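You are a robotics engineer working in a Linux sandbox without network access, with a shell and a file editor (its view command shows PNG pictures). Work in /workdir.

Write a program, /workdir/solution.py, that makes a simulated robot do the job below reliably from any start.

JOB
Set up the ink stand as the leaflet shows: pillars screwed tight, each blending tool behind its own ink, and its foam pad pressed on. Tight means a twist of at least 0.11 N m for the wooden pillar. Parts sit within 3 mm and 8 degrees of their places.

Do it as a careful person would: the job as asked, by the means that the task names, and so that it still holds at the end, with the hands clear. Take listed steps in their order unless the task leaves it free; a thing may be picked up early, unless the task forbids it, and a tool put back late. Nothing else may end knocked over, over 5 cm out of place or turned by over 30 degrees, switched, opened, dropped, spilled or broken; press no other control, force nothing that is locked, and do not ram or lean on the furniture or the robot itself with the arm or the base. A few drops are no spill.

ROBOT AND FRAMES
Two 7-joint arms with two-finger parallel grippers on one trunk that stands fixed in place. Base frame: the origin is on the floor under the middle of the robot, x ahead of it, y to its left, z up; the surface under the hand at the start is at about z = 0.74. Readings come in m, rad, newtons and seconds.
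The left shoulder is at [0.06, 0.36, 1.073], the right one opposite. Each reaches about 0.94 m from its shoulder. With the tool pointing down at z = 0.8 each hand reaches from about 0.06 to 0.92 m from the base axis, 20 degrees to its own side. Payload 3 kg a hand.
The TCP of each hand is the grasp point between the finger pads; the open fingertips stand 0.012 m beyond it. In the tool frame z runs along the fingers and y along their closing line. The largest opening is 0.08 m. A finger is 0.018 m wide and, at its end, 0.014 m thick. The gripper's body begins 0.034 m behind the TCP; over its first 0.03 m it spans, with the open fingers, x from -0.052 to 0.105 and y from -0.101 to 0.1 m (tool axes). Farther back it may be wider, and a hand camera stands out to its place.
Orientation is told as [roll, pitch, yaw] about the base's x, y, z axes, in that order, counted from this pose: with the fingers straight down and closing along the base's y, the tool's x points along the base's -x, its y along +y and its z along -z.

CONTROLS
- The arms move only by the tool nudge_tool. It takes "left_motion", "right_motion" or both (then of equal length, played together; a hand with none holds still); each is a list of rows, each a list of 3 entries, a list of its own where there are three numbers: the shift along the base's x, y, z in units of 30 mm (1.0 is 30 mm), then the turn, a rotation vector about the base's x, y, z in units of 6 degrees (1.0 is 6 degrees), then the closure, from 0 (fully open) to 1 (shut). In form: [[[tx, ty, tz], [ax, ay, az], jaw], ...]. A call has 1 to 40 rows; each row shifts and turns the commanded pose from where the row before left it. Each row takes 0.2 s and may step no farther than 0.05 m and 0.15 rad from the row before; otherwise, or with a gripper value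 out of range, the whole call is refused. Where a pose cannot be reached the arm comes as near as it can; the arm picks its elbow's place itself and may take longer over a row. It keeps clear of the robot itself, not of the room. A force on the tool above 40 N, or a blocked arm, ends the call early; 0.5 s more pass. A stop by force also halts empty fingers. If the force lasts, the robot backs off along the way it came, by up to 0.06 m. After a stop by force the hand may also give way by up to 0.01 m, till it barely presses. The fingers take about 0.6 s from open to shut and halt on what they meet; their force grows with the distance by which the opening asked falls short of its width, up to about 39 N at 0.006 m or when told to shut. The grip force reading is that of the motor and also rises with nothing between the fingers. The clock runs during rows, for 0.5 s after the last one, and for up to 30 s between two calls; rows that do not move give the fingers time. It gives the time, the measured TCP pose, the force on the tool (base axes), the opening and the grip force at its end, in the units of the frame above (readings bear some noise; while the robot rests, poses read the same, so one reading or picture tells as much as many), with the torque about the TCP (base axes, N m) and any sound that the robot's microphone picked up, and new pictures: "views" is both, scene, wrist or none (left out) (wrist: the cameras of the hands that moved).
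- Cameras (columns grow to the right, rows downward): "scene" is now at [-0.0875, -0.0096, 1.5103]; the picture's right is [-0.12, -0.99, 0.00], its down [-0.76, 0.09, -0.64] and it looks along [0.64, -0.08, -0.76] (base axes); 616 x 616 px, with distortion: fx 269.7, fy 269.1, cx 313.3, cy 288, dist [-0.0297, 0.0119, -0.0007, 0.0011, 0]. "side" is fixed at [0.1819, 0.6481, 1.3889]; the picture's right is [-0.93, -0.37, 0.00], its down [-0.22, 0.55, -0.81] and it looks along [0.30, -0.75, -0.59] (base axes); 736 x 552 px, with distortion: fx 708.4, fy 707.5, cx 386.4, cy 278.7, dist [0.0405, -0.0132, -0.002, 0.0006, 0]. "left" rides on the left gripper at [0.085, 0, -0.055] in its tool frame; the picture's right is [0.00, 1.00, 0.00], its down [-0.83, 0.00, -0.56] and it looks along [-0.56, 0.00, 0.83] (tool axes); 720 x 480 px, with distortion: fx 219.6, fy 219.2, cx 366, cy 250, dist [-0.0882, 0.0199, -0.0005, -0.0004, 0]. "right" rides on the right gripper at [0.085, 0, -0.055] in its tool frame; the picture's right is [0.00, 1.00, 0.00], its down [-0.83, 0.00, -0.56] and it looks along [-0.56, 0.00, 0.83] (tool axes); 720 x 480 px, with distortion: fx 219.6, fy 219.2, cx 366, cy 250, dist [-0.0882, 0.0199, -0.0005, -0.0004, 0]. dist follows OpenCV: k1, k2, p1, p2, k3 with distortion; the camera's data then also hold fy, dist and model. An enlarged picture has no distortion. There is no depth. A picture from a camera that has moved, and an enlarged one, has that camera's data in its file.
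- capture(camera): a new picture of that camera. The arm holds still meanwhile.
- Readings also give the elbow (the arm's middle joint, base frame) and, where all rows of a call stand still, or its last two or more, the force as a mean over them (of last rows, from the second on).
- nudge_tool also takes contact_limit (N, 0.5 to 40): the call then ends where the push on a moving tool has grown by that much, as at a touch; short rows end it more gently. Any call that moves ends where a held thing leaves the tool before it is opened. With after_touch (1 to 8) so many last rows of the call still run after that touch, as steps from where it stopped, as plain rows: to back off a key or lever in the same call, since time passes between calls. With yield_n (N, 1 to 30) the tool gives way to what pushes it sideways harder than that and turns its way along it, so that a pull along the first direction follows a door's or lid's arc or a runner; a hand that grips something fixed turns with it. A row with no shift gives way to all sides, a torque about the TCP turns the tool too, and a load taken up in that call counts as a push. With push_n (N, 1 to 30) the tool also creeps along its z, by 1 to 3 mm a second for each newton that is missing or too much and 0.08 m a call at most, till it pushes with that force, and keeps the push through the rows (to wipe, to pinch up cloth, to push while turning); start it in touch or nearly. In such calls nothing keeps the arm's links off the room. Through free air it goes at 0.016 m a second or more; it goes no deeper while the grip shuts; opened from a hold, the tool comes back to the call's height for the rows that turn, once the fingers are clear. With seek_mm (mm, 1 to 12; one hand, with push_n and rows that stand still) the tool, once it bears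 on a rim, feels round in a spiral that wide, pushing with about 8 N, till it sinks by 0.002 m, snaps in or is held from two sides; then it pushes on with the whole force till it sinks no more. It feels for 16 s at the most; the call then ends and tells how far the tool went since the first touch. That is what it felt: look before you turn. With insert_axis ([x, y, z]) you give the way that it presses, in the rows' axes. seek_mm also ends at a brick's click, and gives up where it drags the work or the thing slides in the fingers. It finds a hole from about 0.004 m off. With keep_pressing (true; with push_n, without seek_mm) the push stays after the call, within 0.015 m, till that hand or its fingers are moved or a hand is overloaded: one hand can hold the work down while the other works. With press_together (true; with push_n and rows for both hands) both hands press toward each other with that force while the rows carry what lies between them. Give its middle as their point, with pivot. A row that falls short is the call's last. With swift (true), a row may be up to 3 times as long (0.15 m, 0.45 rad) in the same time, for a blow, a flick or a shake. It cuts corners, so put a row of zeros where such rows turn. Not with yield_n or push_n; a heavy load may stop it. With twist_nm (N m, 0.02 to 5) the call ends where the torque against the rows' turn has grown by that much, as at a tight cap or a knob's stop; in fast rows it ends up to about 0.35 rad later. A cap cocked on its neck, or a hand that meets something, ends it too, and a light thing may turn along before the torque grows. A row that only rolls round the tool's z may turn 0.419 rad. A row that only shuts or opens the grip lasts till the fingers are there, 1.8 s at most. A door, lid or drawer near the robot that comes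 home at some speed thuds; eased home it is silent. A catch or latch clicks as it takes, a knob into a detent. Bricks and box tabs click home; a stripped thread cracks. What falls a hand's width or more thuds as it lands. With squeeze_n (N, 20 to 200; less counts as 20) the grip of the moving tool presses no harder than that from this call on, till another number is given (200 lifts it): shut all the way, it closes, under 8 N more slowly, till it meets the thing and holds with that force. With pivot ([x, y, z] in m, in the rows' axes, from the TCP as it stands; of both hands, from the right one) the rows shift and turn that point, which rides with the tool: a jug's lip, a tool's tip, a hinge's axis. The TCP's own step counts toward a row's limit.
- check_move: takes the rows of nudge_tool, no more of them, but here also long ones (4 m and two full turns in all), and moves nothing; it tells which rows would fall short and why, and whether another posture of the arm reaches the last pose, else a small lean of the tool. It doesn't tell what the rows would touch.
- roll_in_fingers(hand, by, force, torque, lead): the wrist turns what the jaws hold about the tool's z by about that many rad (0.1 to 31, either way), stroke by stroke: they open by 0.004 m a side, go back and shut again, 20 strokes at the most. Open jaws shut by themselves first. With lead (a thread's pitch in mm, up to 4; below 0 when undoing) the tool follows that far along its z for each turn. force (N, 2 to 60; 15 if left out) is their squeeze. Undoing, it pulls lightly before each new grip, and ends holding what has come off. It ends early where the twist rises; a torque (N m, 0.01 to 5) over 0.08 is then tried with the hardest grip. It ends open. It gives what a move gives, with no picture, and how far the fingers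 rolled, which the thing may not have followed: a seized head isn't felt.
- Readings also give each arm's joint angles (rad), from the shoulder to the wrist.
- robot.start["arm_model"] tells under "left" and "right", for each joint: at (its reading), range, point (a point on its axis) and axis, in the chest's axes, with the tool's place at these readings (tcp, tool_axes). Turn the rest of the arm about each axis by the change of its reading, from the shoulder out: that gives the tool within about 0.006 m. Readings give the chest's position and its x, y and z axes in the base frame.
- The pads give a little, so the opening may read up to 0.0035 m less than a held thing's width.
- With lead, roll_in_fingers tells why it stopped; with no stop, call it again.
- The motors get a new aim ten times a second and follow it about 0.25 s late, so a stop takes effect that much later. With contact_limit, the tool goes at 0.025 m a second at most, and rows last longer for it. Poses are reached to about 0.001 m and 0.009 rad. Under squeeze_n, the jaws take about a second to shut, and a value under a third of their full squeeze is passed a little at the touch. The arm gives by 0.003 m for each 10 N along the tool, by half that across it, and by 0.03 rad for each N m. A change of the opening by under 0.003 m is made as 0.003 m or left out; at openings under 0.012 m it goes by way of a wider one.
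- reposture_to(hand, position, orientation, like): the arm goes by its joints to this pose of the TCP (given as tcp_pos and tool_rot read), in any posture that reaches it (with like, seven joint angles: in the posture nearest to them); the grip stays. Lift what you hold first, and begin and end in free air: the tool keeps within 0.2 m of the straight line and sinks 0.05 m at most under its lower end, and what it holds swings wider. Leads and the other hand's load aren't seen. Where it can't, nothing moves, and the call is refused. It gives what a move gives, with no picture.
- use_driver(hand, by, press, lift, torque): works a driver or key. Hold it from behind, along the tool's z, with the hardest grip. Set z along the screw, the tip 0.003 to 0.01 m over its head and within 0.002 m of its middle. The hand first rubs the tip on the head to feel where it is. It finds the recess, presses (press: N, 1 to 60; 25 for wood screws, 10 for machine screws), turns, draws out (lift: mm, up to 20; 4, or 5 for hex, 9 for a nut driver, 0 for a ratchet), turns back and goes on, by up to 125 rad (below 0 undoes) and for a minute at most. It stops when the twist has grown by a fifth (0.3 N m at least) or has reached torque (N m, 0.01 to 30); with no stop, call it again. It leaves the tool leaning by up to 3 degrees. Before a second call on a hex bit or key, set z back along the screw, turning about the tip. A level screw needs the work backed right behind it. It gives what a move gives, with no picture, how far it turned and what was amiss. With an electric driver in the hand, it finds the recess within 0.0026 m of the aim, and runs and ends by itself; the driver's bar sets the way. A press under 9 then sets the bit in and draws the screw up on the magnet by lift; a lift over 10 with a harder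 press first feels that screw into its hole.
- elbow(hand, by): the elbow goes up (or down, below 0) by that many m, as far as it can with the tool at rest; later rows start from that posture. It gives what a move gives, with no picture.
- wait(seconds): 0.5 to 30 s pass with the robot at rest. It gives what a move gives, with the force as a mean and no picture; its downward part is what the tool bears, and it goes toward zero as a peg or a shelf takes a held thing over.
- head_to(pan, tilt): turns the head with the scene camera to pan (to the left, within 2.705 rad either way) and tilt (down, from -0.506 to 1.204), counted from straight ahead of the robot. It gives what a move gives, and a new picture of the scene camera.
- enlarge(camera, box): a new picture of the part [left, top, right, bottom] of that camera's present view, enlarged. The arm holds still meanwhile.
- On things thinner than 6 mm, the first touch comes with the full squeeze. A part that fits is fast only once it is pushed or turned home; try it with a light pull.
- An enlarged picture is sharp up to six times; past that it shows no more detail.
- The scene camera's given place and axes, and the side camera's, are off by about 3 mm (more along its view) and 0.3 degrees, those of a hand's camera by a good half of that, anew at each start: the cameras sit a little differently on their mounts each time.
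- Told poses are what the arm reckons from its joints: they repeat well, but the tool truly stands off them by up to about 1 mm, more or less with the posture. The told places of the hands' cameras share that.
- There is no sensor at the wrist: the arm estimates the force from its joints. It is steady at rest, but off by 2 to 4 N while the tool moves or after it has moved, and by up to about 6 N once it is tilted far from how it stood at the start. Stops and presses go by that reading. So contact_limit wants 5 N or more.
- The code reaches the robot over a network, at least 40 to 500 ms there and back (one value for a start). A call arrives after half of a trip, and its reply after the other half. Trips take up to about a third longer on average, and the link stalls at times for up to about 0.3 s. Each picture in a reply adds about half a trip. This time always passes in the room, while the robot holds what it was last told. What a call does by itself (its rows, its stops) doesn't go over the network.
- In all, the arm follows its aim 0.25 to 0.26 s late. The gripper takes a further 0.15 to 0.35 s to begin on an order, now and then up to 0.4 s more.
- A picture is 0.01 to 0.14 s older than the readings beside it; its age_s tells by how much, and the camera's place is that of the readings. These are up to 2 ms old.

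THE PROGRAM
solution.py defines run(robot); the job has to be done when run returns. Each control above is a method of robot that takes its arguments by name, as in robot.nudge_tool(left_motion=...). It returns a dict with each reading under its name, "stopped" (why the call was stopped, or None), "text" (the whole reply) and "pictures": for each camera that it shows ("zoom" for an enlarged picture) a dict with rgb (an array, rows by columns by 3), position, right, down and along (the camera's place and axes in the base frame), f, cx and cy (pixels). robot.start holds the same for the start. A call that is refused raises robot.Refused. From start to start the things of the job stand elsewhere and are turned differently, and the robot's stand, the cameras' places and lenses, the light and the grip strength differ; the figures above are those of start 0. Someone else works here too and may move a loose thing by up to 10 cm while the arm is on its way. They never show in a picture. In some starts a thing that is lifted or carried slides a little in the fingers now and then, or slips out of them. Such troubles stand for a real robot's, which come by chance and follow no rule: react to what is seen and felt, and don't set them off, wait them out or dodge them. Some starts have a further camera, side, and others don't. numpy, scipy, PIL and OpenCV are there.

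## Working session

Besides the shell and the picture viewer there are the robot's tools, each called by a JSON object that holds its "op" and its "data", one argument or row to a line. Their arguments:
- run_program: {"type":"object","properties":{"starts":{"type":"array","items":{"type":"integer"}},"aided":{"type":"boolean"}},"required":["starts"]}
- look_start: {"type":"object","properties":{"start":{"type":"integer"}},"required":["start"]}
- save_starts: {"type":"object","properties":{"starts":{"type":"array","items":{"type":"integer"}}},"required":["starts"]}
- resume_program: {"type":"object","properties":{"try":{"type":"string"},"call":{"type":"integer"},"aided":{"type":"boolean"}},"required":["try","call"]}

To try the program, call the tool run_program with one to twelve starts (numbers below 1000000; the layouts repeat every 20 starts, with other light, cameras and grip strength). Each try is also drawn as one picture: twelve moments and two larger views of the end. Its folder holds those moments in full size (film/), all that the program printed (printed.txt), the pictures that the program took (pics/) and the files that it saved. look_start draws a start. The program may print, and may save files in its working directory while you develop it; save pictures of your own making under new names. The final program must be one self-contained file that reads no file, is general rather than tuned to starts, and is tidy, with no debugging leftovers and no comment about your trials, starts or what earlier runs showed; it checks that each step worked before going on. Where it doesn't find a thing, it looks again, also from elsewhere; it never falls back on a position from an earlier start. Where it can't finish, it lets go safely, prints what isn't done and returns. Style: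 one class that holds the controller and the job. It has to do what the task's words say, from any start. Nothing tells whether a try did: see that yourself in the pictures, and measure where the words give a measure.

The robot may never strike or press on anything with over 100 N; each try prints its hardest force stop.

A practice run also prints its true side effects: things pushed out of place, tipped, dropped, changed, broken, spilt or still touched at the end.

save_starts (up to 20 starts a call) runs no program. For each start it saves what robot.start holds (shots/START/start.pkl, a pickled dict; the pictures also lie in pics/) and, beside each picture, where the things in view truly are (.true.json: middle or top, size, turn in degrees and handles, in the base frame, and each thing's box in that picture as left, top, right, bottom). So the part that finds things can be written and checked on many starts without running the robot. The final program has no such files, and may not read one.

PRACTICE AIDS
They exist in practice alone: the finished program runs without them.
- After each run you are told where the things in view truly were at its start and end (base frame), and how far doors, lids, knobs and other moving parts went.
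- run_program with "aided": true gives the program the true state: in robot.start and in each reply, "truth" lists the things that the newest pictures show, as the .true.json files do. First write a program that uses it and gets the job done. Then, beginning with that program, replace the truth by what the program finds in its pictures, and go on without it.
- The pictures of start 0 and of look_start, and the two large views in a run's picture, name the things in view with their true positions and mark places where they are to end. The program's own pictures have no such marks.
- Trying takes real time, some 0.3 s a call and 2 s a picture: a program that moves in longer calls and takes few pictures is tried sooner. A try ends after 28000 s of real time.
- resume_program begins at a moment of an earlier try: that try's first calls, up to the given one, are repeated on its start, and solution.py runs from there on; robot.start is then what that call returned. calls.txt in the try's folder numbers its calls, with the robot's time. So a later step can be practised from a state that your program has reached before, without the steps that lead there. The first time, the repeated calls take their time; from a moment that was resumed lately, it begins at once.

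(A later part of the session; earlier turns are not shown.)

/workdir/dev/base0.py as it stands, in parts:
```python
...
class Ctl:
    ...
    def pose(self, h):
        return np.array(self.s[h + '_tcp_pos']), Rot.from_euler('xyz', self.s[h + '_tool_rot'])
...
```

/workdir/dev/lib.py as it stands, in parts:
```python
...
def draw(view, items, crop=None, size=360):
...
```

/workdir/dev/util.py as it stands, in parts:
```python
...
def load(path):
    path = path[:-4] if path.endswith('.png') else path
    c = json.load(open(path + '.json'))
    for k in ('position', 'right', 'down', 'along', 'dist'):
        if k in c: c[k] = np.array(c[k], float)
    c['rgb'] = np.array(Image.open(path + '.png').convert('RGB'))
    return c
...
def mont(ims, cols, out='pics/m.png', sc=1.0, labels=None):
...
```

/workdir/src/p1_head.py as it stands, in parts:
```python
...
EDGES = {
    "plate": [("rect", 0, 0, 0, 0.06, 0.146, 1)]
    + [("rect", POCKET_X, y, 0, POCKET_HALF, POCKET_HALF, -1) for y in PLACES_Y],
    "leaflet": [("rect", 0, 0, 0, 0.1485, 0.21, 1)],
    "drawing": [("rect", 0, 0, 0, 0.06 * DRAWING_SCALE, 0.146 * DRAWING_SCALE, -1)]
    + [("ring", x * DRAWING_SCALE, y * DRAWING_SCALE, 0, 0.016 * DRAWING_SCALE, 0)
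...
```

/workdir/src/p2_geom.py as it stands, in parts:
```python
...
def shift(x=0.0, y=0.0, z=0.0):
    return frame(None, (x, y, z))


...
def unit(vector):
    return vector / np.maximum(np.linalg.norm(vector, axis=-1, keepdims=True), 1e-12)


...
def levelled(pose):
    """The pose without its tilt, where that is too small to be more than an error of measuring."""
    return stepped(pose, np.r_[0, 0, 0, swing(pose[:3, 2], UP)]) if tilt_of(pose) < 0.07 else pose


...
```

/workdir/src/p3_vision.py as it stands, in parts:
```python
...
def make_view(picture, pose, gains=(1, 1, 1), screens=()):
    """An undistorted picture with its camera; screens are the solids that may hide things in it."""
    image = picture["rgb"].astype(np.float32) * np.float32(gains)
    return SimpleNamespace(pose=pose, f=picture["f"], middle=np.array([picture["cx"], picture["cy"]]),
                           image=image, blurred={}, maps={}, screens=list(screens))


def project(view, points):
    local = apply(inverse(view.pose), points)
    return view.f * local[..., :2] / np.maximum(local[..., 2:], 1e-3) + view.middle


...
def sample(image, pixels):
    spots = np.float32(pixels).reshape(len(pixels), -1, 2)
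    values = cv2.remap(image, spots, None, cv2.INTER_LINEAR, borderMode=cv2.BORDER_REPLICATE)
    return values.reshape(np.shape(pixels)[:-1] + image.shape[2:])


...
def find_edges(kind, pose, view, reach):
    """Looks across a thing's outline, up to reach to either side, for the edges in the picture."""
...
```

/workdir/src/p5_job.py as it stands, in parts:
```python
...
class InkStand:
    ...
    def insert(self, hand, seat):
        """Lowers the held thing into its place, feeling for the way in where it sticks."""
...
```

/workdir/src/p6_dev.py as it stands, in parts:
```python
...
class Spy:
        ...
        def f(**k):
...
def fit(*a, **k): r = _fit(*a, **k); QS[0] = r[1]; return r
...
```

View /workdir/runs/008_start3/film.png

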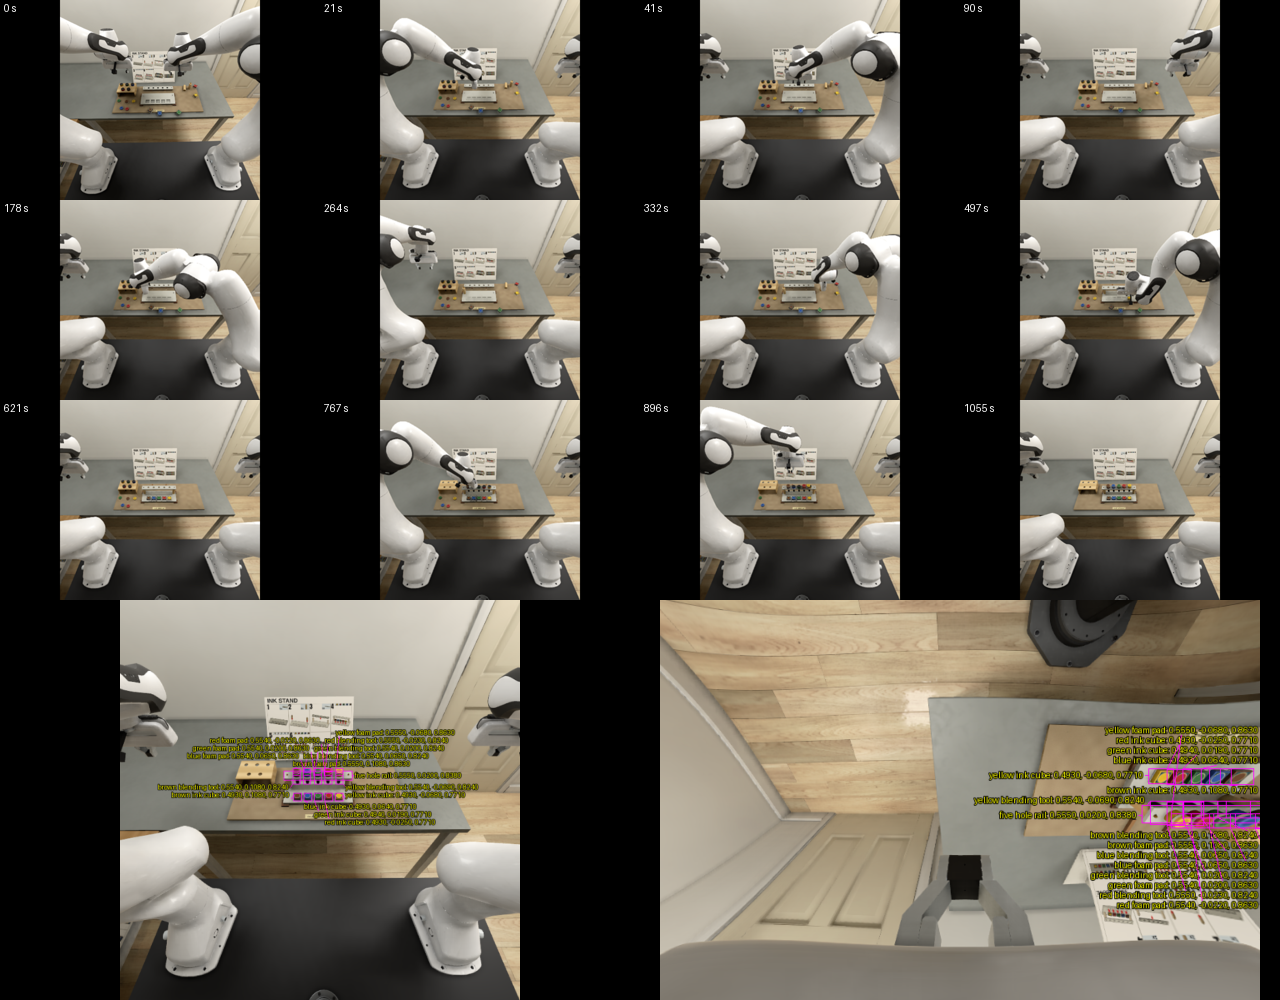

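```bash
cd /workdir && grep -v -e ' plan ' -e ADVANCE runs/008_start0/printed.txt | cut -c1-150 | sed -n '100,112p;132,175p' | sed 's/ cpu[0-9]*//; s/stopped in row.*/LIMIT/'; echo; grep -B7 Setback runs/008_start3/printed.txt | cut -c1-190; grep -e SOUND -e check: runs/008_start*/printed.txt | cut -c1-250
```

```text
[257 608s] settled 2 [-0.1, 0.2, -0.2, -3.4, -0.1, 2.4]
[258 612s] release at [555.7, -123.7, 849.3] tilt 0.2 yaw -0.4 [1.5, 0.9, 0.1] [0.59, 0.721, 0.22, 1.58, -0.185, 0.897, 0.089]
[261 615s] inspect tool 0.99 3 [555.4, -122.9, 849.4] tilt 1.3 yaw 0.0 | red err [1.8, -0.3, -0.6] t0
[261 615s] IN PLACE tool 3 [-0.0, 0.6, 0.7] 1.3
[265 618s] inspect tool 0.97 26 [590.8, 174.7, 819.1] tilt 1.7 yaw 0.0 | brown err [1.3, -0.9, 0.1] t0
[273 628s] held tool [0.8 0.8] open 0.0287 change [-1.0, 0.3, 0.5] [-0.2, -2.9, -0.0] | brown err [2.5, -2.1, -0.4] t1
[273 628s] seat shift [0.9, -0.1, 0.1, -0.0, -0.0, 0.0] q 0.82
[278 634s] settled 4 [-0.1, -0.1, -0.0, 3.0, 0.1, 4.0]
[279 637s] release at [555.7, 8.5, 849.3] tilt 0.0 yaw -0.3 [1.5, -0.7, -0.9] [0.394, 0.501, 0.234, 1.962, -0.173, 0.745, -0.063]
[282 640s] inspect tool 0.99 23 [555.4, 9.1, 849.6] tilt 0.2 yaw -0.0 | brown err [1.3, 0.1, -0.4] t0
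[282 640s] IN PLACE tool 0 [0.8, 0.6, 1.0] 0.2
[286 644s] inspect tool 0.99 41 [651.2, 249.6, 819.5] tilt 1.4 yaw 0.0 | yellow err [1.6, -0.9, 0.5] t0
[294 656s] held tool [0.83 0.83] open 0.0287 change [0.1, 0.4, 0.1] [-0.1, -1.8, -0.0] | yellow err [1.8, -0.7, -0.7] t0
[345 722s] inspect tool 0.98 113 [555.0, -79.0, 849.6] tilt 0.3 yaw -0.0 | green err [0.9, 0.0, -0.4] t0
[345 722s] IN PLACE tool 2 [-0.1, 0.6, 0.9] 0.3
[349 726s] inspect pad 0.91 120 [505.3, 250.1, 755.9] tilt 1.4 yaw 0.0 | green err [0.3, 0.1, 0.9] t0
[357 738s] held pad [0.4  0.53] open 0.0205 change [-4.6, 0.0, 0.8] [0.0, 0.1, -0.0] | green err [2.0, -1.3, -0.4] t0
[357 738s] seat shift [-0.1, 0.5, -0.0, -0.0, -0.0, 0.0] q 0.9
[363 746s] settled 4 [0.3, -0.1, 0.7, 1.2, -2.0, 4.6]
[363 746s] release at [555.4, -79.1, 862.4] tilt 0.1 yaw -29.7 [3.0, 0.6, 6.3] [0.405, 0.606, 0.353, 1.784, -0.281, 0.801, -0.148]
[366 749s] inspect pad 0.93 123 [554.6, -77.4, 863.4] tilt 1.0 yaw -30.0 | green err [0.6, -0.4, 0.4] t0
[366 749s] NOT IN PLACE pad 2 [-0.6, 2.1, 1.7] 1.0
[367 749s] inspect pad 0.93 122 [554.5, -77.3, 863.6] tilt 1.9 yaw -30.0 | green err [0.5, -0.3, 0.6] t0
[367 749s] NOT IN PLACE pad 2 [-0.6, 2.2, 2.0] 1.9
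[371 752s] inspect pad 0.94 124 [554.5, -77.1, 863.4] tilt 1.8 yaw -30.0 | green err [0.5, -0.1, 0.4] t0
[379 760s] held pad [0.68 0.68] open 0.0201 change [0.2, -0.1, -0.4] [0.0, 2.0, -0.0] | green err [0.0, -0.2, 0.7] t0
[379 760s] seat shift [-0.3, 0.4, -0.0, -0.0, -0.0, 0.0] q 0.72
[386 768s] settled 5 [0.3, -0.0, 0.3, 1.2, 2.5, 4.8]
[386 768s] release at [555.1, -79.1, 862.0] tilt 0.2 yaw -29.7 [2.7, -0.5, 16.7] [0.401, 0.609, 0.354, 1.791, -0.276, 0.759, -0.155]
[389 772s] inspect pad 0.93 123 [556.0, -79.5, 863.4] tilt 1.3 yaw -30.0 | green err [1.0, -0.5, 0.4] t0
[389 772s] IN PLACE pad 2 [0.8, -0.0, 1.8] 1.3
  [392] nudge_tool stopped: LIMIT
  [393] pushed [0.5576, -0.0802, 0.8803] [-4.3, 8.3, 29.1] [-4.24, 8.19, 25.09]
[395 780s] inspect pad 0.85 116 [555.4, -79.2, 863.4] tilt 0.9 yaw -30.0 | green err [0.4, 0.8, 0.4] t0
[395 780s] IN PLACE pad 2 [0.2, 0.3, 1.7] 0.9
[399 785s] inspect pad 0.92 220 [435.2, 219.6, 755.8] tilt 1.2 yaw -0.0 | blue err [0.2, -0.4, 0.8] t0
[407 796s] held pad [0.62 0.62] open 0.0203 change [-0.3, -0.1, -0.8] [-0.1, 1.7, 0.0] | blue err [-0.3, -0.1, 1.0] t0
[407 796s] seat shift [0.0, -1.3, 0.0, 0.0, 0.0, -0.0] q 0.82
[414 805s] settled 5 [0.0, 0.1, 0.2, 1.2, -1.9, 5.0]
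[414 805s] release at [555.0, -36.7, 861.9] tilt 0.1 yaw 0.3 [3.8, -1.3, 16.7] [0.311, 0.541, 0.382, 1.913, -0.286, 0.71, -0.187]
[417 808s] inspect pad 0.82 221 [554.7, -35.8, 864.1] tilt 1.0 yaw 0.0 | blue err [-0.3, 1.2, 1.1] t0
[417 808s] NOT IN PLACE pad 1 [-0.2, -0.3, 2.5] 1.0
[418 808s] inspect pad 0.92 222 [555.1, -36.5, 863.8] tilt 1.2 yaw 0.0 | blue err [0.1, 0.5, 0.8] t0
[418 808s] NOT IN PLACE pad 1 [0.2, -1.0, 2.2] 1.2
[422 811s] inspect pad 0.94 221 [555.2, -36.9, 863.5] tilt 1.6 yaw 0.0 | blue err [0.2, 0.1, 0.5] t0
[431 820s] held pad [0.66 0.66] open 0.0203 change [1.0, -0.1, -0.1] [-0.0, -0.6, -0.0] | blue err [-0.5, 0.8, 1.2] t0
[431 820s] seat shift [-0.7, 0.7, -0.0, -0.0, -0.0, 0.0] q 0.73
[438 828s] settled 5 [0.4, -0.1, 0.5, -0.5, 2.5, 0.2]
[438 828s] release at [554.5, -35.0, 862.2] tilt 0.2 yaw 0.0 [0.9, -0.1, 15.8] [0.326, 0.557, 0.375, 1.871, -0.288, 0.782, -0.19]
[441 832s] inspect pad 0.93 221 [555.5, -36.0, 863.4] tilt 1.5 yaw 0.0 | blue err [0.5, -0.0, 0.4] t0
[441 832s] IN PLACE pad 1 [0.6, -0.5, 1.8] 1.5
  [444] nudge_tool stopped: LIMIT
  [445] pushed [0.557, -0.0368, 0.8803] [-2.6, 3.2, 28.8] [-3.46, 3.97, 25.43]
[447 840s] inspect pad 0.86 219 [555.3, -36.1, 863.5] tilt 2.0 yaw -0.0 | blue err [0.3, -0.1, 0.5] t0
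[447 840s] IN PLACE pad 1 [0.4, -0.6, 1.8] 2.0
[451 866s] inspect pad 0.85 26 [505.2, 190.2, 756.4] tilt 1.9 yaw -0.0 | brown err [0.2, 0.2, 1.4] t0
[459 878s] held pad [0.47 0.49] open 0.0201 change [-3.2, -0.0, 0.2] [-0.1, 11.2, 0.0] | brown err [2.8, -2.4, 0.4] t1

[58 226s cpu86] inspect pillar 0.89 None [554.7, 149.4, 801.1] tilt 0.4 yaw 30.0 
[58 226s cpu86] IN PLACE pillar 0 [-0.6, 0.4, -0.0] 0.4
[58 226s cpu86] ADVANCE pillar
[60 226s cpu86] plan pillar 1 right cost 4.8 final False open 0.036 pick [673.3, -236.0, 766.5] rpy [0.0, -21.9, 170.9] place [607.1, -174.8, 803.1] rpy [0.0, 68.0, 75.0]
[62 231s cpu87] inspect pillar 0.72 None [654.3, -234.8, 762.9] tilt 89.6 yaw 79.7 
[64 231s cpu87] plan pillar 1 right cost 4.3 final False open 0.036 pick [673.8, -237.8, 767.2] rpy [0.0, -21.6, 171.0] place [607.1, -174.8, 803.1] rpy [0.0, 68.0, 75.0]
  [68] nudge_tool stopped: stopped in row 4 (right hand): the held thing left the tool; the commanded pose is now the measured one
Setback: stopped in row 4 (right hand): the held thing left the tool; the commanded pose is now the measured one
--
[427 868s cpu195] plan pad 4 left cost 3.8 final True open 0.042 pick [505.9, 229.8, 763.9] rpy [0.0, 0.0, 0.0] place [555.7, -67.0, 870.8] rpy [0.1, 0.0, -45.0]
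[433 880s cpu195] held pad [0.05 0.41] open 0.0195 change [-3.3, -0.1, 4.1] [-0.1, 10.3, 0.0] | yellow err [2.9, -2.4, -0.5] t0
[433 880s cpu195] seat shift [0.7, -0.8, 0.0, 0.0, 0.0, 0.0] q 0.69
  [435] nudge_tool stopped: stopped in row 2 (left hand): the force on the tool changed by as much as was asked; the commanded pose now lies on the row's line, as far along as the tool got
[437 885s cpu196] held pad [0.43 0.5 ] open 0.0195 change [-5.8, -0.0, 4.7] [0.0, -1.2, -0.0] | yellow err [5.4, -9.2, -3.0] t7
[437 885s cpu196] seat shift [0.2, 0.2, -0.0, -0.0, 0.0, 0.0] q 0.42
  [438] nudge_tool stopped: stopped in row 6 (left hand): the held thing left the tool; the commanded pose is now the measured one
Setback: stopped in row 6 (left hand): the held thing left the tool; the commanded pose is now the measured one
```

```bash
cd /workdir && ls runs/008_start3/pics | head -12 | tr '\n' ' '; sed -n '66,69p;430,433p' runs/008_start3/calls.txt | cut -c1-200; cat >> dev/lib.py <<'E'
def runview(run, n, cache={}):
    """view saved by the dev build at call n of a run, with its log entry"""
    d=f'/workdir/runs/{run}'
    if run not in cache: cache[run]=pickle.load(open(d+'/log.pkl','rb'))[0], sorted(glob.glob(d+'/pics/*_zoom.png'),key=lambda f:int(f.split('/')[-1].split('_')[0]))
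    log,files=cache[run]; e=log[n]; rgb=np.array(Image.open(files[sorted(log).index(n)-len(log)]).convert('RGB'))
    return make_view(dict(rgb=rgb,f=e['f'],cx=e['middle'][0],cy=e['middle'][1]),e['pose'],e['gains'],e['screens']), e
E
cat > dev/show.py <<'E'
"""show.py scale cols run:n,n,... : pictures at those calls with the poses the program had right after"""
import sys; sys.path.insert(0,'/workdir/dev')
from lib import *
ims=[];lab=[]
for a in sys.argv[3:]:
    run,ns=a.split(':'); log=pickle.load(open(f'/workdir/runs/{run}/log.pkl','rb'))[0]
    for n in map(int,ns.split(',')):
        v,e=runview(run,n); ims.append(draw(v,e.get('result',[]))); lab.append(f'{run}:{n}')
mont(ims,int(sys.argv[2]),sc=float(sys.argv[1]),labels=lab)
E
ls runs/008_start3/pics/*zoom.png | wc -l; python - <<'E'
import pickle; print(len(pickle.load(open('/workdir/runs/008_start3/log.pkl','rb'))[0]))
E
python dev/show.py 0.55 4 008_start0:357,407,459,273,143,63,395 008_start3:433,437,536,62,526
```

```text
000_left.json 000_left.png 000_right.json 000_right.png 000_scene.json 000_scene.png 000_side.json 000_side.png 004_scene.json 004_scene.png 005_zoom.json 005_zoom.png 66 235.4 s nudge_tool
67 236.8 s nudge_tool
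68 238.0 s nudge_tool
69 240.0 s nudge_tool
430 874.8 s nudge_tool
431 876.2 s nudge_tool
432 879.9 s nudge_tool
433 879.9 s enlarge
102
102
```

View /workdir/pics/m.png

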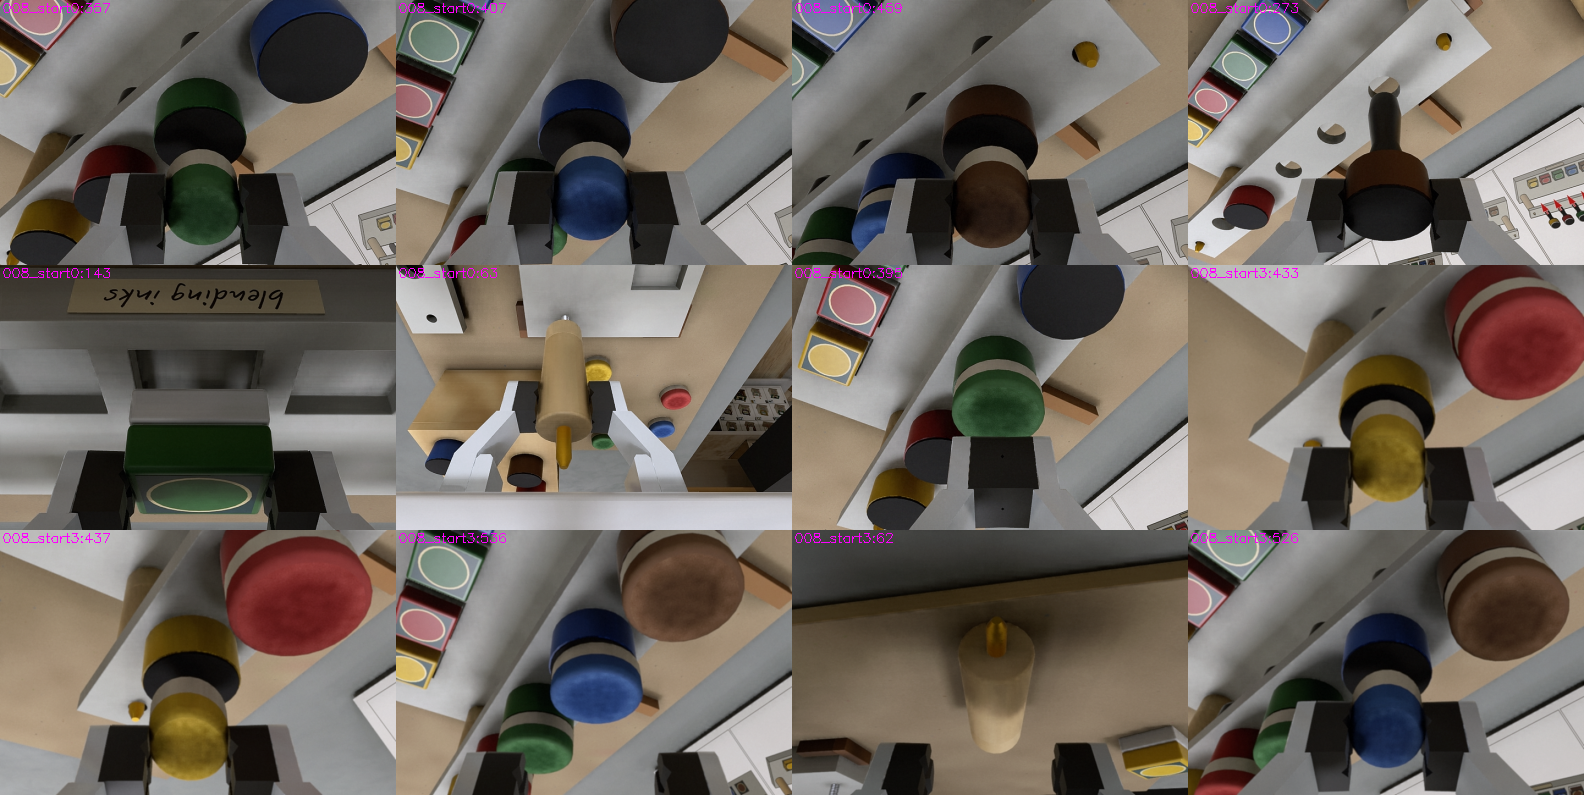

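```bash
cd /workdir && cat > /tmp/c.py <<'E'
import sys,re; sys.path.insert(0,'dev')
from lib import *
# (dr,dz) per ring with known upright poses
import collections
A=collections.defaultdict(list)
for run in ('008_start0','008_start3'):
    for line in open(f'runs/{run}/printed.txt'):
        m=re.match(r'\[(\d+) .*\] inspect (tool|pad) ([\d.]+) .*\| (\w+) err',line)
        if not m or float(m[3])<.8: continue
        v,e=runview(run,int(m[1])); kind=m[2]; t=[t for n,t in e['truth'].items() if kind in n and m[4] in n][0]
        if t['tilt'] or t['centre'][2]>.8: continue
        P=shift(t['centre'][0],t['centre'][1],.8195 if kind=='tool' else .7555)
        P2,q=fit(kind,P,[v],[.002,.002,1e-5,1e-4,1e-4,1e-4]); A[kind,'xy'].append((P2[:2,3]-P[:2,3])@v.pose[:2,:2]*1000)
        f=find_edges(kind,P2,v,.001)
        for k in set(f.index):
            mk=(f.index==k)&(f.trust>.5); rad=unit((f.points[mk]-P2[:3,3])*[1,1,0])
            A[kind,int(k)].append(np.c_[(f.direction[mk]*rad).sum(1),f.direction[mk,2],f.offset[mk],rad@unit((v.pose[:3,3]-P2[:3,3])*[1,1,0])])
for k,a in A.items():
    if k[1]=='xy': print(k,np.mean(a,0),np.std(a,0)); continue
    a=np.concatenate(a); print(k,EDGES[k[0]][k[1]],'offset near/side/far',[round(float(np.median(a[m,2]))*1000,2) if m.any() else None for m in (a[:,3]>.6,abs(a[:,3])<.4,a[:,3]<-.6)])
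ims=[]
for run,n,kind in (('008_start0',273,'tool'),('008_start0',294,'tool'),('008_start0',63,'pillar'),('008_start0',101,'pillar')):
    v,e=runview(run,n); t=[t for t in e['things'] if t['kind']==kind and t['seat'] is None and 'in_hand' in t][0]
    P=levelled(e['tool']@t['in_hand']); P,q=fit(kind,P,[v],[.002,.002,.0005,.02,.02,.02])
    side=unit(np.cross(P[:3,2],v.pose[:3,3]-P[:3,3]))
    z,r=np.meshgrid(np.arange(-.065,.055,.0001),np.arange(-.013,.013,.0001))
    im=np.clip(sample(v.image,project(v,P[:3,3]+z[...,None]*P[:3,2]+r[...,None]*side))*1.4,0,255).astype(np.uint8); im[::50,::2]=(0,255,255); im[::2,50::100]=(0,255,255); im[:,650]=(255,0,0); ims.append(im)
mont(ims,1)
E
python /tmp/c.py
```

```text
('tool', 'xy') [0.0875 0.4555] [0.3951 0.3554]
('tool', 0) ('ring', 0, 0, 0.0075, 0.0146, 0) offset near/side/far [-0.01, -0.03, -0.09]
('tool', 1) ('ring', 0, 0, -0.0075, 0.015, 0) offset near/side/far [-0.04, -0.08, None]
('tool', 2) ('flanks', -0.007, 0.006, 0.015, 0) offset near/side/far [None, -0.1, None]
('pad', 'xy') [-0.0478  0.4421] [0.3262 0.2119]
('pad', 0) ('ring', 0, 0, 0.0047, 0.0147, 0) offset near/side/far [0.17, 0.11, -0.03]
('pad', 1) ('ring', 0, 0, -0.001, 0.015, 0) offset near/side/far [-0.33, -0.01, None]
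('pad', 2) ('ring', 0, 0, -0.0055, 0.015, 0) offset near/side/far [0.01, 0.04, None]
('pad', 3) ('flanks', -0.005, 0.004, 0.015, 0) offset near/side/far [None, -0.02, None]
```

View /workdir/pics/m.png

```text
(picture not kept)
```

```bash
cd /workdir && ls && wc -l src/* dev/* && cat src/p1_head.py src/p2_geom.py
```

```text
data
dev
pics
runs
shots
solution.py
src
start0
  113 src/p1_head.py
  110 src/p2_geom.py
  191 src/p3_vision.py
  234 src/p4_find.py
  151 src/p4b_hand.py
  562 src/p5_job.py
   78 src/p6_dev.py
   50 dev/base0.py
   13 dev/build.py
   41 dev/lib.py
   11 dev/mont.py
    9 dev/show.py
   31 dev/t_find.py
   38 dev/util.py
 1632 total
"""Sets up the ink stand as its leaflet shows, with two arms and their cameras.

Poses are 4 x 4 matrices in the base frame, lengths are metres and angles radians.
Things are found by fitting the edges of their known shapes to enlarged pictures.
"""
import functools
import itertools
from types import SimpleNamespace

import cv2
import numpy as np
from scipy.spatial.transform import Rotation

HANDS = ("left", "right")
SIDE = {"left": 1.0, "right": -1.0}
UP = np.array([0.0, 0.0, 1.0])
TABLE_Z = 0.74

# The kit, in the frame of the base plate: middle of its top, x from the pockets to the studs.
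TABLE_LEVEL, BOARD_LEVEL, RACK_LEVEL, LEAFLET_LEVEL = -0.028, -0.018, 0.044, 0.102
STUD_X, STUD_Y, STUD_HEIGHT = 0.030, 0.128, 0.012
POCKET_X, POCKET_HALF, POCKET_DEPTH = -0.032, 0.01675, 0.006
PLACES_Y = (0.088, 0.044, 0.0, -0.044, -0.088)
PILLAR_LENGTH, PIN_LENGTH = 0.065, 0.015
RAIL_THICKNESS = 0.008
HEAD_HEIGHT, HANDLE_LENGTH = 0.015, 0.052
PAD_HEIGHT = 0.011
DRAWING_SCALE = 0.3135


def box(x0, x1, y0, y1, z0, z1):
    low, high = np.array([x0, y0, z0]), np.array([x1, y1, z1])
    return "box", (low + high) / 2, np.abs(high - low) / 2


def cylinder(radius, z0, z1, x=0.0, y=0.0):
    return "cylinder", np.array([x, y, (z0 + z1) / 2]), np.array([radius, radius, (z1 - z0) / 2])


SOLIDS = {
    "plate": [box(-0.06, 0.06, -0.146, 0.146, BOARD_LEVEL, 0)]
    + [cylinder(0.003, 0, STUD_HEIGHT, STUD_X, y) for y in (-STUD_Y, STUD_Y)],
    "leaflet": [box(-0.1485, 0.1485, -0.21, 0.21, -0.02, 0)],
    "drawing": [],
    "board": [box(-0.13, 0.17, -0.37, 0.37, TABLE_LEVEL, BOARD_LEVEL), box(-0.6, 0.8, -1, 1, -0.1, TABLE_LEVEL)]
    + [box(0.103, 0.157, y - 0.008, y + 0.008, BOARD_LEVEL, -0.003) for y in (-0.06, 0.06)]
    + [box(0.034 * i, 0.068 * i, 0.122 * j, 0.155 * j, BOARD_LEVEL, -0.004) for i in (-1, 1) for j in (-1, 1)],
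    "rack": [box(-0.057, 0.057, -0.077, 0.077, BOARD_LEVEL - RACK_LEVEL, 0)],
    "pillar": [cylinder(0.012, -0.0325, 0.0325), cylinder(0.0028, 0.0325, 0.0325 + PIN_LENGTH)],
    "rail": [box(-0.02, 0.02, -0.142, 0.142, -0.004, 0.004)],
    "cube": [box(-0.0158, 0.0158, -0.0158, 0.0158, -0.0098, 0.0098)],
    "tool": [cylinder(0.015, -0.0075, 0.0075), cylinder(0.0075, -0.0075 - HANDLE_LENGTH, -0.0075)],
    "pad": [cylinder(0.0147, -0.0055, 0.0047)],
}

# Edges to look for. The last figure is 1 where the inside is the brighter side, -1 where it is
# the darker one and 0 where any change of colour will do.
#   rect: x, y, z, half x, half y     ring: x, y, z, radius
#   flanks: z0, z1, radius            corners: z0, z1, half side
EDGES = {
    "plate": [("rect", 0, 0, 0, 0.06, 0.146, 1)]
    + [("rect", POCKET_X, y, 0, POCKET_HALF, POCKET_HALF, -1) for y in PLACES_Y],
    "leaflet": [("rect", 0, 0, 0, 0.1485, 0.21, 1)],
    "drawing": [("rect", 0, 0, 0, 0.06 * DRAWING_SCALE, 0.146 * DRAWING_SCALE, -1)]
    + [("ring", x * DRAWING_SCALE, y * DRAWING_SCALE, 0, 0.016 * DRAWING_SCALE, 0)
       for x in (STUD_X, POCKET_X) for y in PLACES_Y],
    "rack": [("rect", 0, 0, 0, 0.057, 0.077, 1)],
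    "pillar": [("flanks", -0.031, 0.031, 0.012, 0), ("ring", 0, 0, -0.0325, 0.012, 0),
               ("ring", 0, 0, 0.0325, 0.012, 0), ("flanks", 0.0335, 0.0435, 0.0028, 0)],
    "rail": [("rect", 0, 0, 0.004, 0.02, 0.142, 0)]
    + [("ring", 0, y, 0.004, 0.008, -1) for y in PLACES_Y]
    + [("ring", 0, y, 0.004, 0.0033, -1) for y in (-STUD_Y, STUD_Y)],
    "cube": [("ring", 0, 0, 0.01, 0.0124, 1), ("ring", 0, 0, 0.01, 0.0113, -1),
             ("rect", 0, 0, 0.01, 0.0135, 0.0135, 0), ("rect", 0, 0, 0.0097, 0.0157, 0.0157, 0),
             ("rect", 0, 0, 0.001, 0.016, 0.016, -1), ("rect", 0, 0, -0.0097, 0.0158, 0.0158, 0),
             ("corners", -0.009, 0.009, 0.0157, 0)],
    "tool": [("ring", 0, 0, 0.0075, 0.0146, 0), ("ring", 0, 0, -0.0075, 0.015, 0),
             ("flanks", -0.007, 0.006, 0.015, 0), ("flanks", -0.045, -0.01, 0.0075, -1)],
    "pad": [("ring", 0, 0, 0.0047, 0.0147, 0), ("ring", 0, 0, -0.001, 0.015, 0),
            ("ring", 0, 0, -0.0055, 0.015, 0), ("flanks", -0.005, 0.004, 0.015, 0)],
}

# Lines on the surfaces along which a thing shows each of its colours.
PAINTS = {
    "plate": {"white": [("rect", 0.025, 0, 0, 0.025, 0.11, 0)]},
    "leaflet": {"white": [("rect", 0, 0, 0, 0.14, 0.2, 0)]},
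    "drawing": {},
    "rack": {"wood": [("rect", 0, 0, 0, 0.05, 0.07, 0)]},
    "pillar": {"wood": [("ring", 0, 0, z, 0.012, 0) for z in (-0.02, 0, 0.02)] + [("ring", 0, 0, 0.0325, 0.008, 0)],
               "brass": [("ring", 0, 0, z, 0.0028, 0) for z in (0.037, 0.04, 0.042, 0.044)]
               + [("ring", 0, 0, 0.0475, 0.001, 0)]},
    "rail": {"white": [("rect", 0, 0, 0.004, 0.014, 0.115, 0)]},
    "cube": {"ink": [("ring", 0, 0, 0.01, 0.007, 0), ("rect", 0, 0, 0.0055, 0.016, 0.016, 0)],
             "white": [("rect", 0, 0, -0.004, 0.016, 0.016, 0), ("ring", 0, 0, -0.01, 0.01, 0)]},
    "tool": {"ink": [("ring", 0, 0, z, 0.015, 0) for z in (-0.003, 0.001)],
             "black": [("ring", 0, 0, 0.0075, 0.009, 0), ("ring", 0, 0, -0.03, 0.0075, 0)]},
    "pad": {"ink": [("ring", 0, 0, 0.0047, 0.011, 0), ("ring", 0, 0, 0.002, 0.015, 0)],
            "foam": [("ring", 0, 0, 0.0047, 0.012, 0)],
            "grey": [("ring", 0, 0, -0.0055, 0.009, 0)]},
}

# The ranges of hue, saturation and brightness that a colour keeps in any light.
INKS = {"red": (-10, 13), "brown": (17, 31), "yellow": (39, 56), "green": (66, 150), "blue": (205, 250)}
SHADES = {"white": [(-60, 300), (0, 0.22), (60, 300)], "black": [(-60, 300), (0, 0.25), (0, 90)],
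          "grey": [(-60, 300), (0, 0.25), (60, 230)], "wood": [(28, 44), (0.25, 0.62), (80, 300)],
          "brass": [(33, 52), (0.45, 1), (80, 300)], "ink": [(-60, 300), (0.22, 1), (15, 300)],
          "foam": [(-60, 300), (0.3, 1), (70, 300)]}

# How each kind of thing may lie: its tilt, and the turn after which it looks the same again.
USUAL_RESTS = {"rail": [(0, np.pi)], "pillar": [(0, 0), (np.pi / 2, 2 * np.pi)],
               "cube": [(0, np.pi / 2)], "tool": [(0, 0)], "pad": [(0, 0)]}
OTHER_RESTS = {"cube": [(np.pi / 2, 2 * np.pi), (np.pi, np.pi / 2)], "tool": [(1.42, 2 * np.pi), (np.pi, 0)],
               "pad": [(np.pi / 2, 2 * np.pi), (np.pi, 0)]}


# ---------------------------------------------------------------- geometry

def frame(rotation=None, position=(0, 0, 0)):
    pose = np.eye(4)
    if rotation is not None:
        pose[:3, :3] = rotation
    pose[:3, 3] = position
    return pose


def spin(x=0.0, y=0.0, z=0.0):
    """The rotation matrix of a rotation vector."""
    return cv2.Rodrigues(np.array([x, y, z], float))[0]


def shift(x=0.0, y=0.0, z=0.0):
    return frame(None, (x, y, z))


def inverse(pose):
    return frame(pose[:3, :3].T, -pose[:3, :3].T @ pose[:3, 3])


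def apply(pose, points):
    return np.asarray(points, float) @ pose[:3, :3].T + pose[:3, 3]


def unit(vector):
    return vector / np.maximum(np.linalg.norm(vector, axis=-1, keepdims=True), 1e-12)


def wrap(angle):
    return (angle + np.pi) % (2 * np.pi) - np.pi


def heading(vector):
    return float(np.arctan2(vector[1], vector[0]))


def swing(start, end):
    """The rotation vector of the shortest turn from one direction to another."""
    axis = np.cross(start, end)
    return unit(axis) * np.arctan2(np.linalg.norm(axis), np.dot(start, end))


def tilt_of(pose):
    return float(np.arccos(np.clip(pose[2, 2], -1, 1)))


def levelled(pose):
    """The pose without its tilt, where that is too small to be more than an error of measuring."""
    return stepped(pose, np.r_[0, 0, 0, swing(pose[:3, 2], UP)]) if tilt_of(pose) < 0.07 else pose


def difference(pose, other):
    """The shift and the rotation vector that lead from other to pose."""
    turn = Rotation.from_matrix(pose[:3, :3] @ other[:3, :3].T).as_rotvec()
    return np.r_[pose[:3, 3] - other[:3, 3], turn]


def stepped(pose, step):
    return frame(spin(*step[3:]) @ pose[:3, :3], pose[:3, 3] + step[:3])


def apart(pose, other):
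    return float(np.linalg.norm(pose[:3, 3] - other[:3, 3]))


def placed(solids, pose):
    """Solids as (shape, transform into the solid's own frame, half sizes)."""
    return [(shape, inverse(pose @ shift(*middle)), half) for shape, middle, half in solids]


def corners_of(solids):
    signs = np.array(list(itertools.product((-1, 1), repeat=3)))
    return np.concatenate([middle + signs * half for _, middle, half in solids])


def distance_to(solids, points):
    """How far each point is from the nearest of the placed solids; below zero inside one."""
    nearest = np.full(len(points), np.inf)
    for shape, into, half in solids:
        local = np.abs(apply(into, points))
        if shape == "box":
            out = local - half
        else:
            out = np.c_[np.hypot(local[:, 0], local[:, 1]), local[:, 2]] - half[1:]
        outside = np.sqrt((np.maximum(out, 0) ** 2).sum(1))
        nearest = np.minimum(nearest, outside + np.minimum(out.max(1), 0))
    return nearest


def hidden(solids, points, eye, margin):
    """Which points have one of the placed solids, grown by margin, between them and the eye."""
    covered = np.zeros(len(points), bool)
    for shape, into, half in solids:
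        start = apply(into, points)
        way = apply(into, eye) - start + 1e-12
        ends = np.stack([(-half - margin - start) / way, (half + margin - start) / way])
        enter, leave = ends.min(0), ends.max(0)
        if shape == "cylinder":
            a = (way[:, :2] ** 2).sum(1)
            b = (way[:, :2] * start[:, :2]).sum(1)
            c = (start[:, :2] ** 2).sum(1) - (half[0] + margin) ** 2
            root = np.sqrt(np.maximum(b * b - a * c, 0))
            enter[:, 0], leave[:, 0] = (-b - root) / a, (-b + root) / a
        covered |= np.maximum(enter.max(1), 0) < np.minimum(leave.min(1), 1)
    return covered
```

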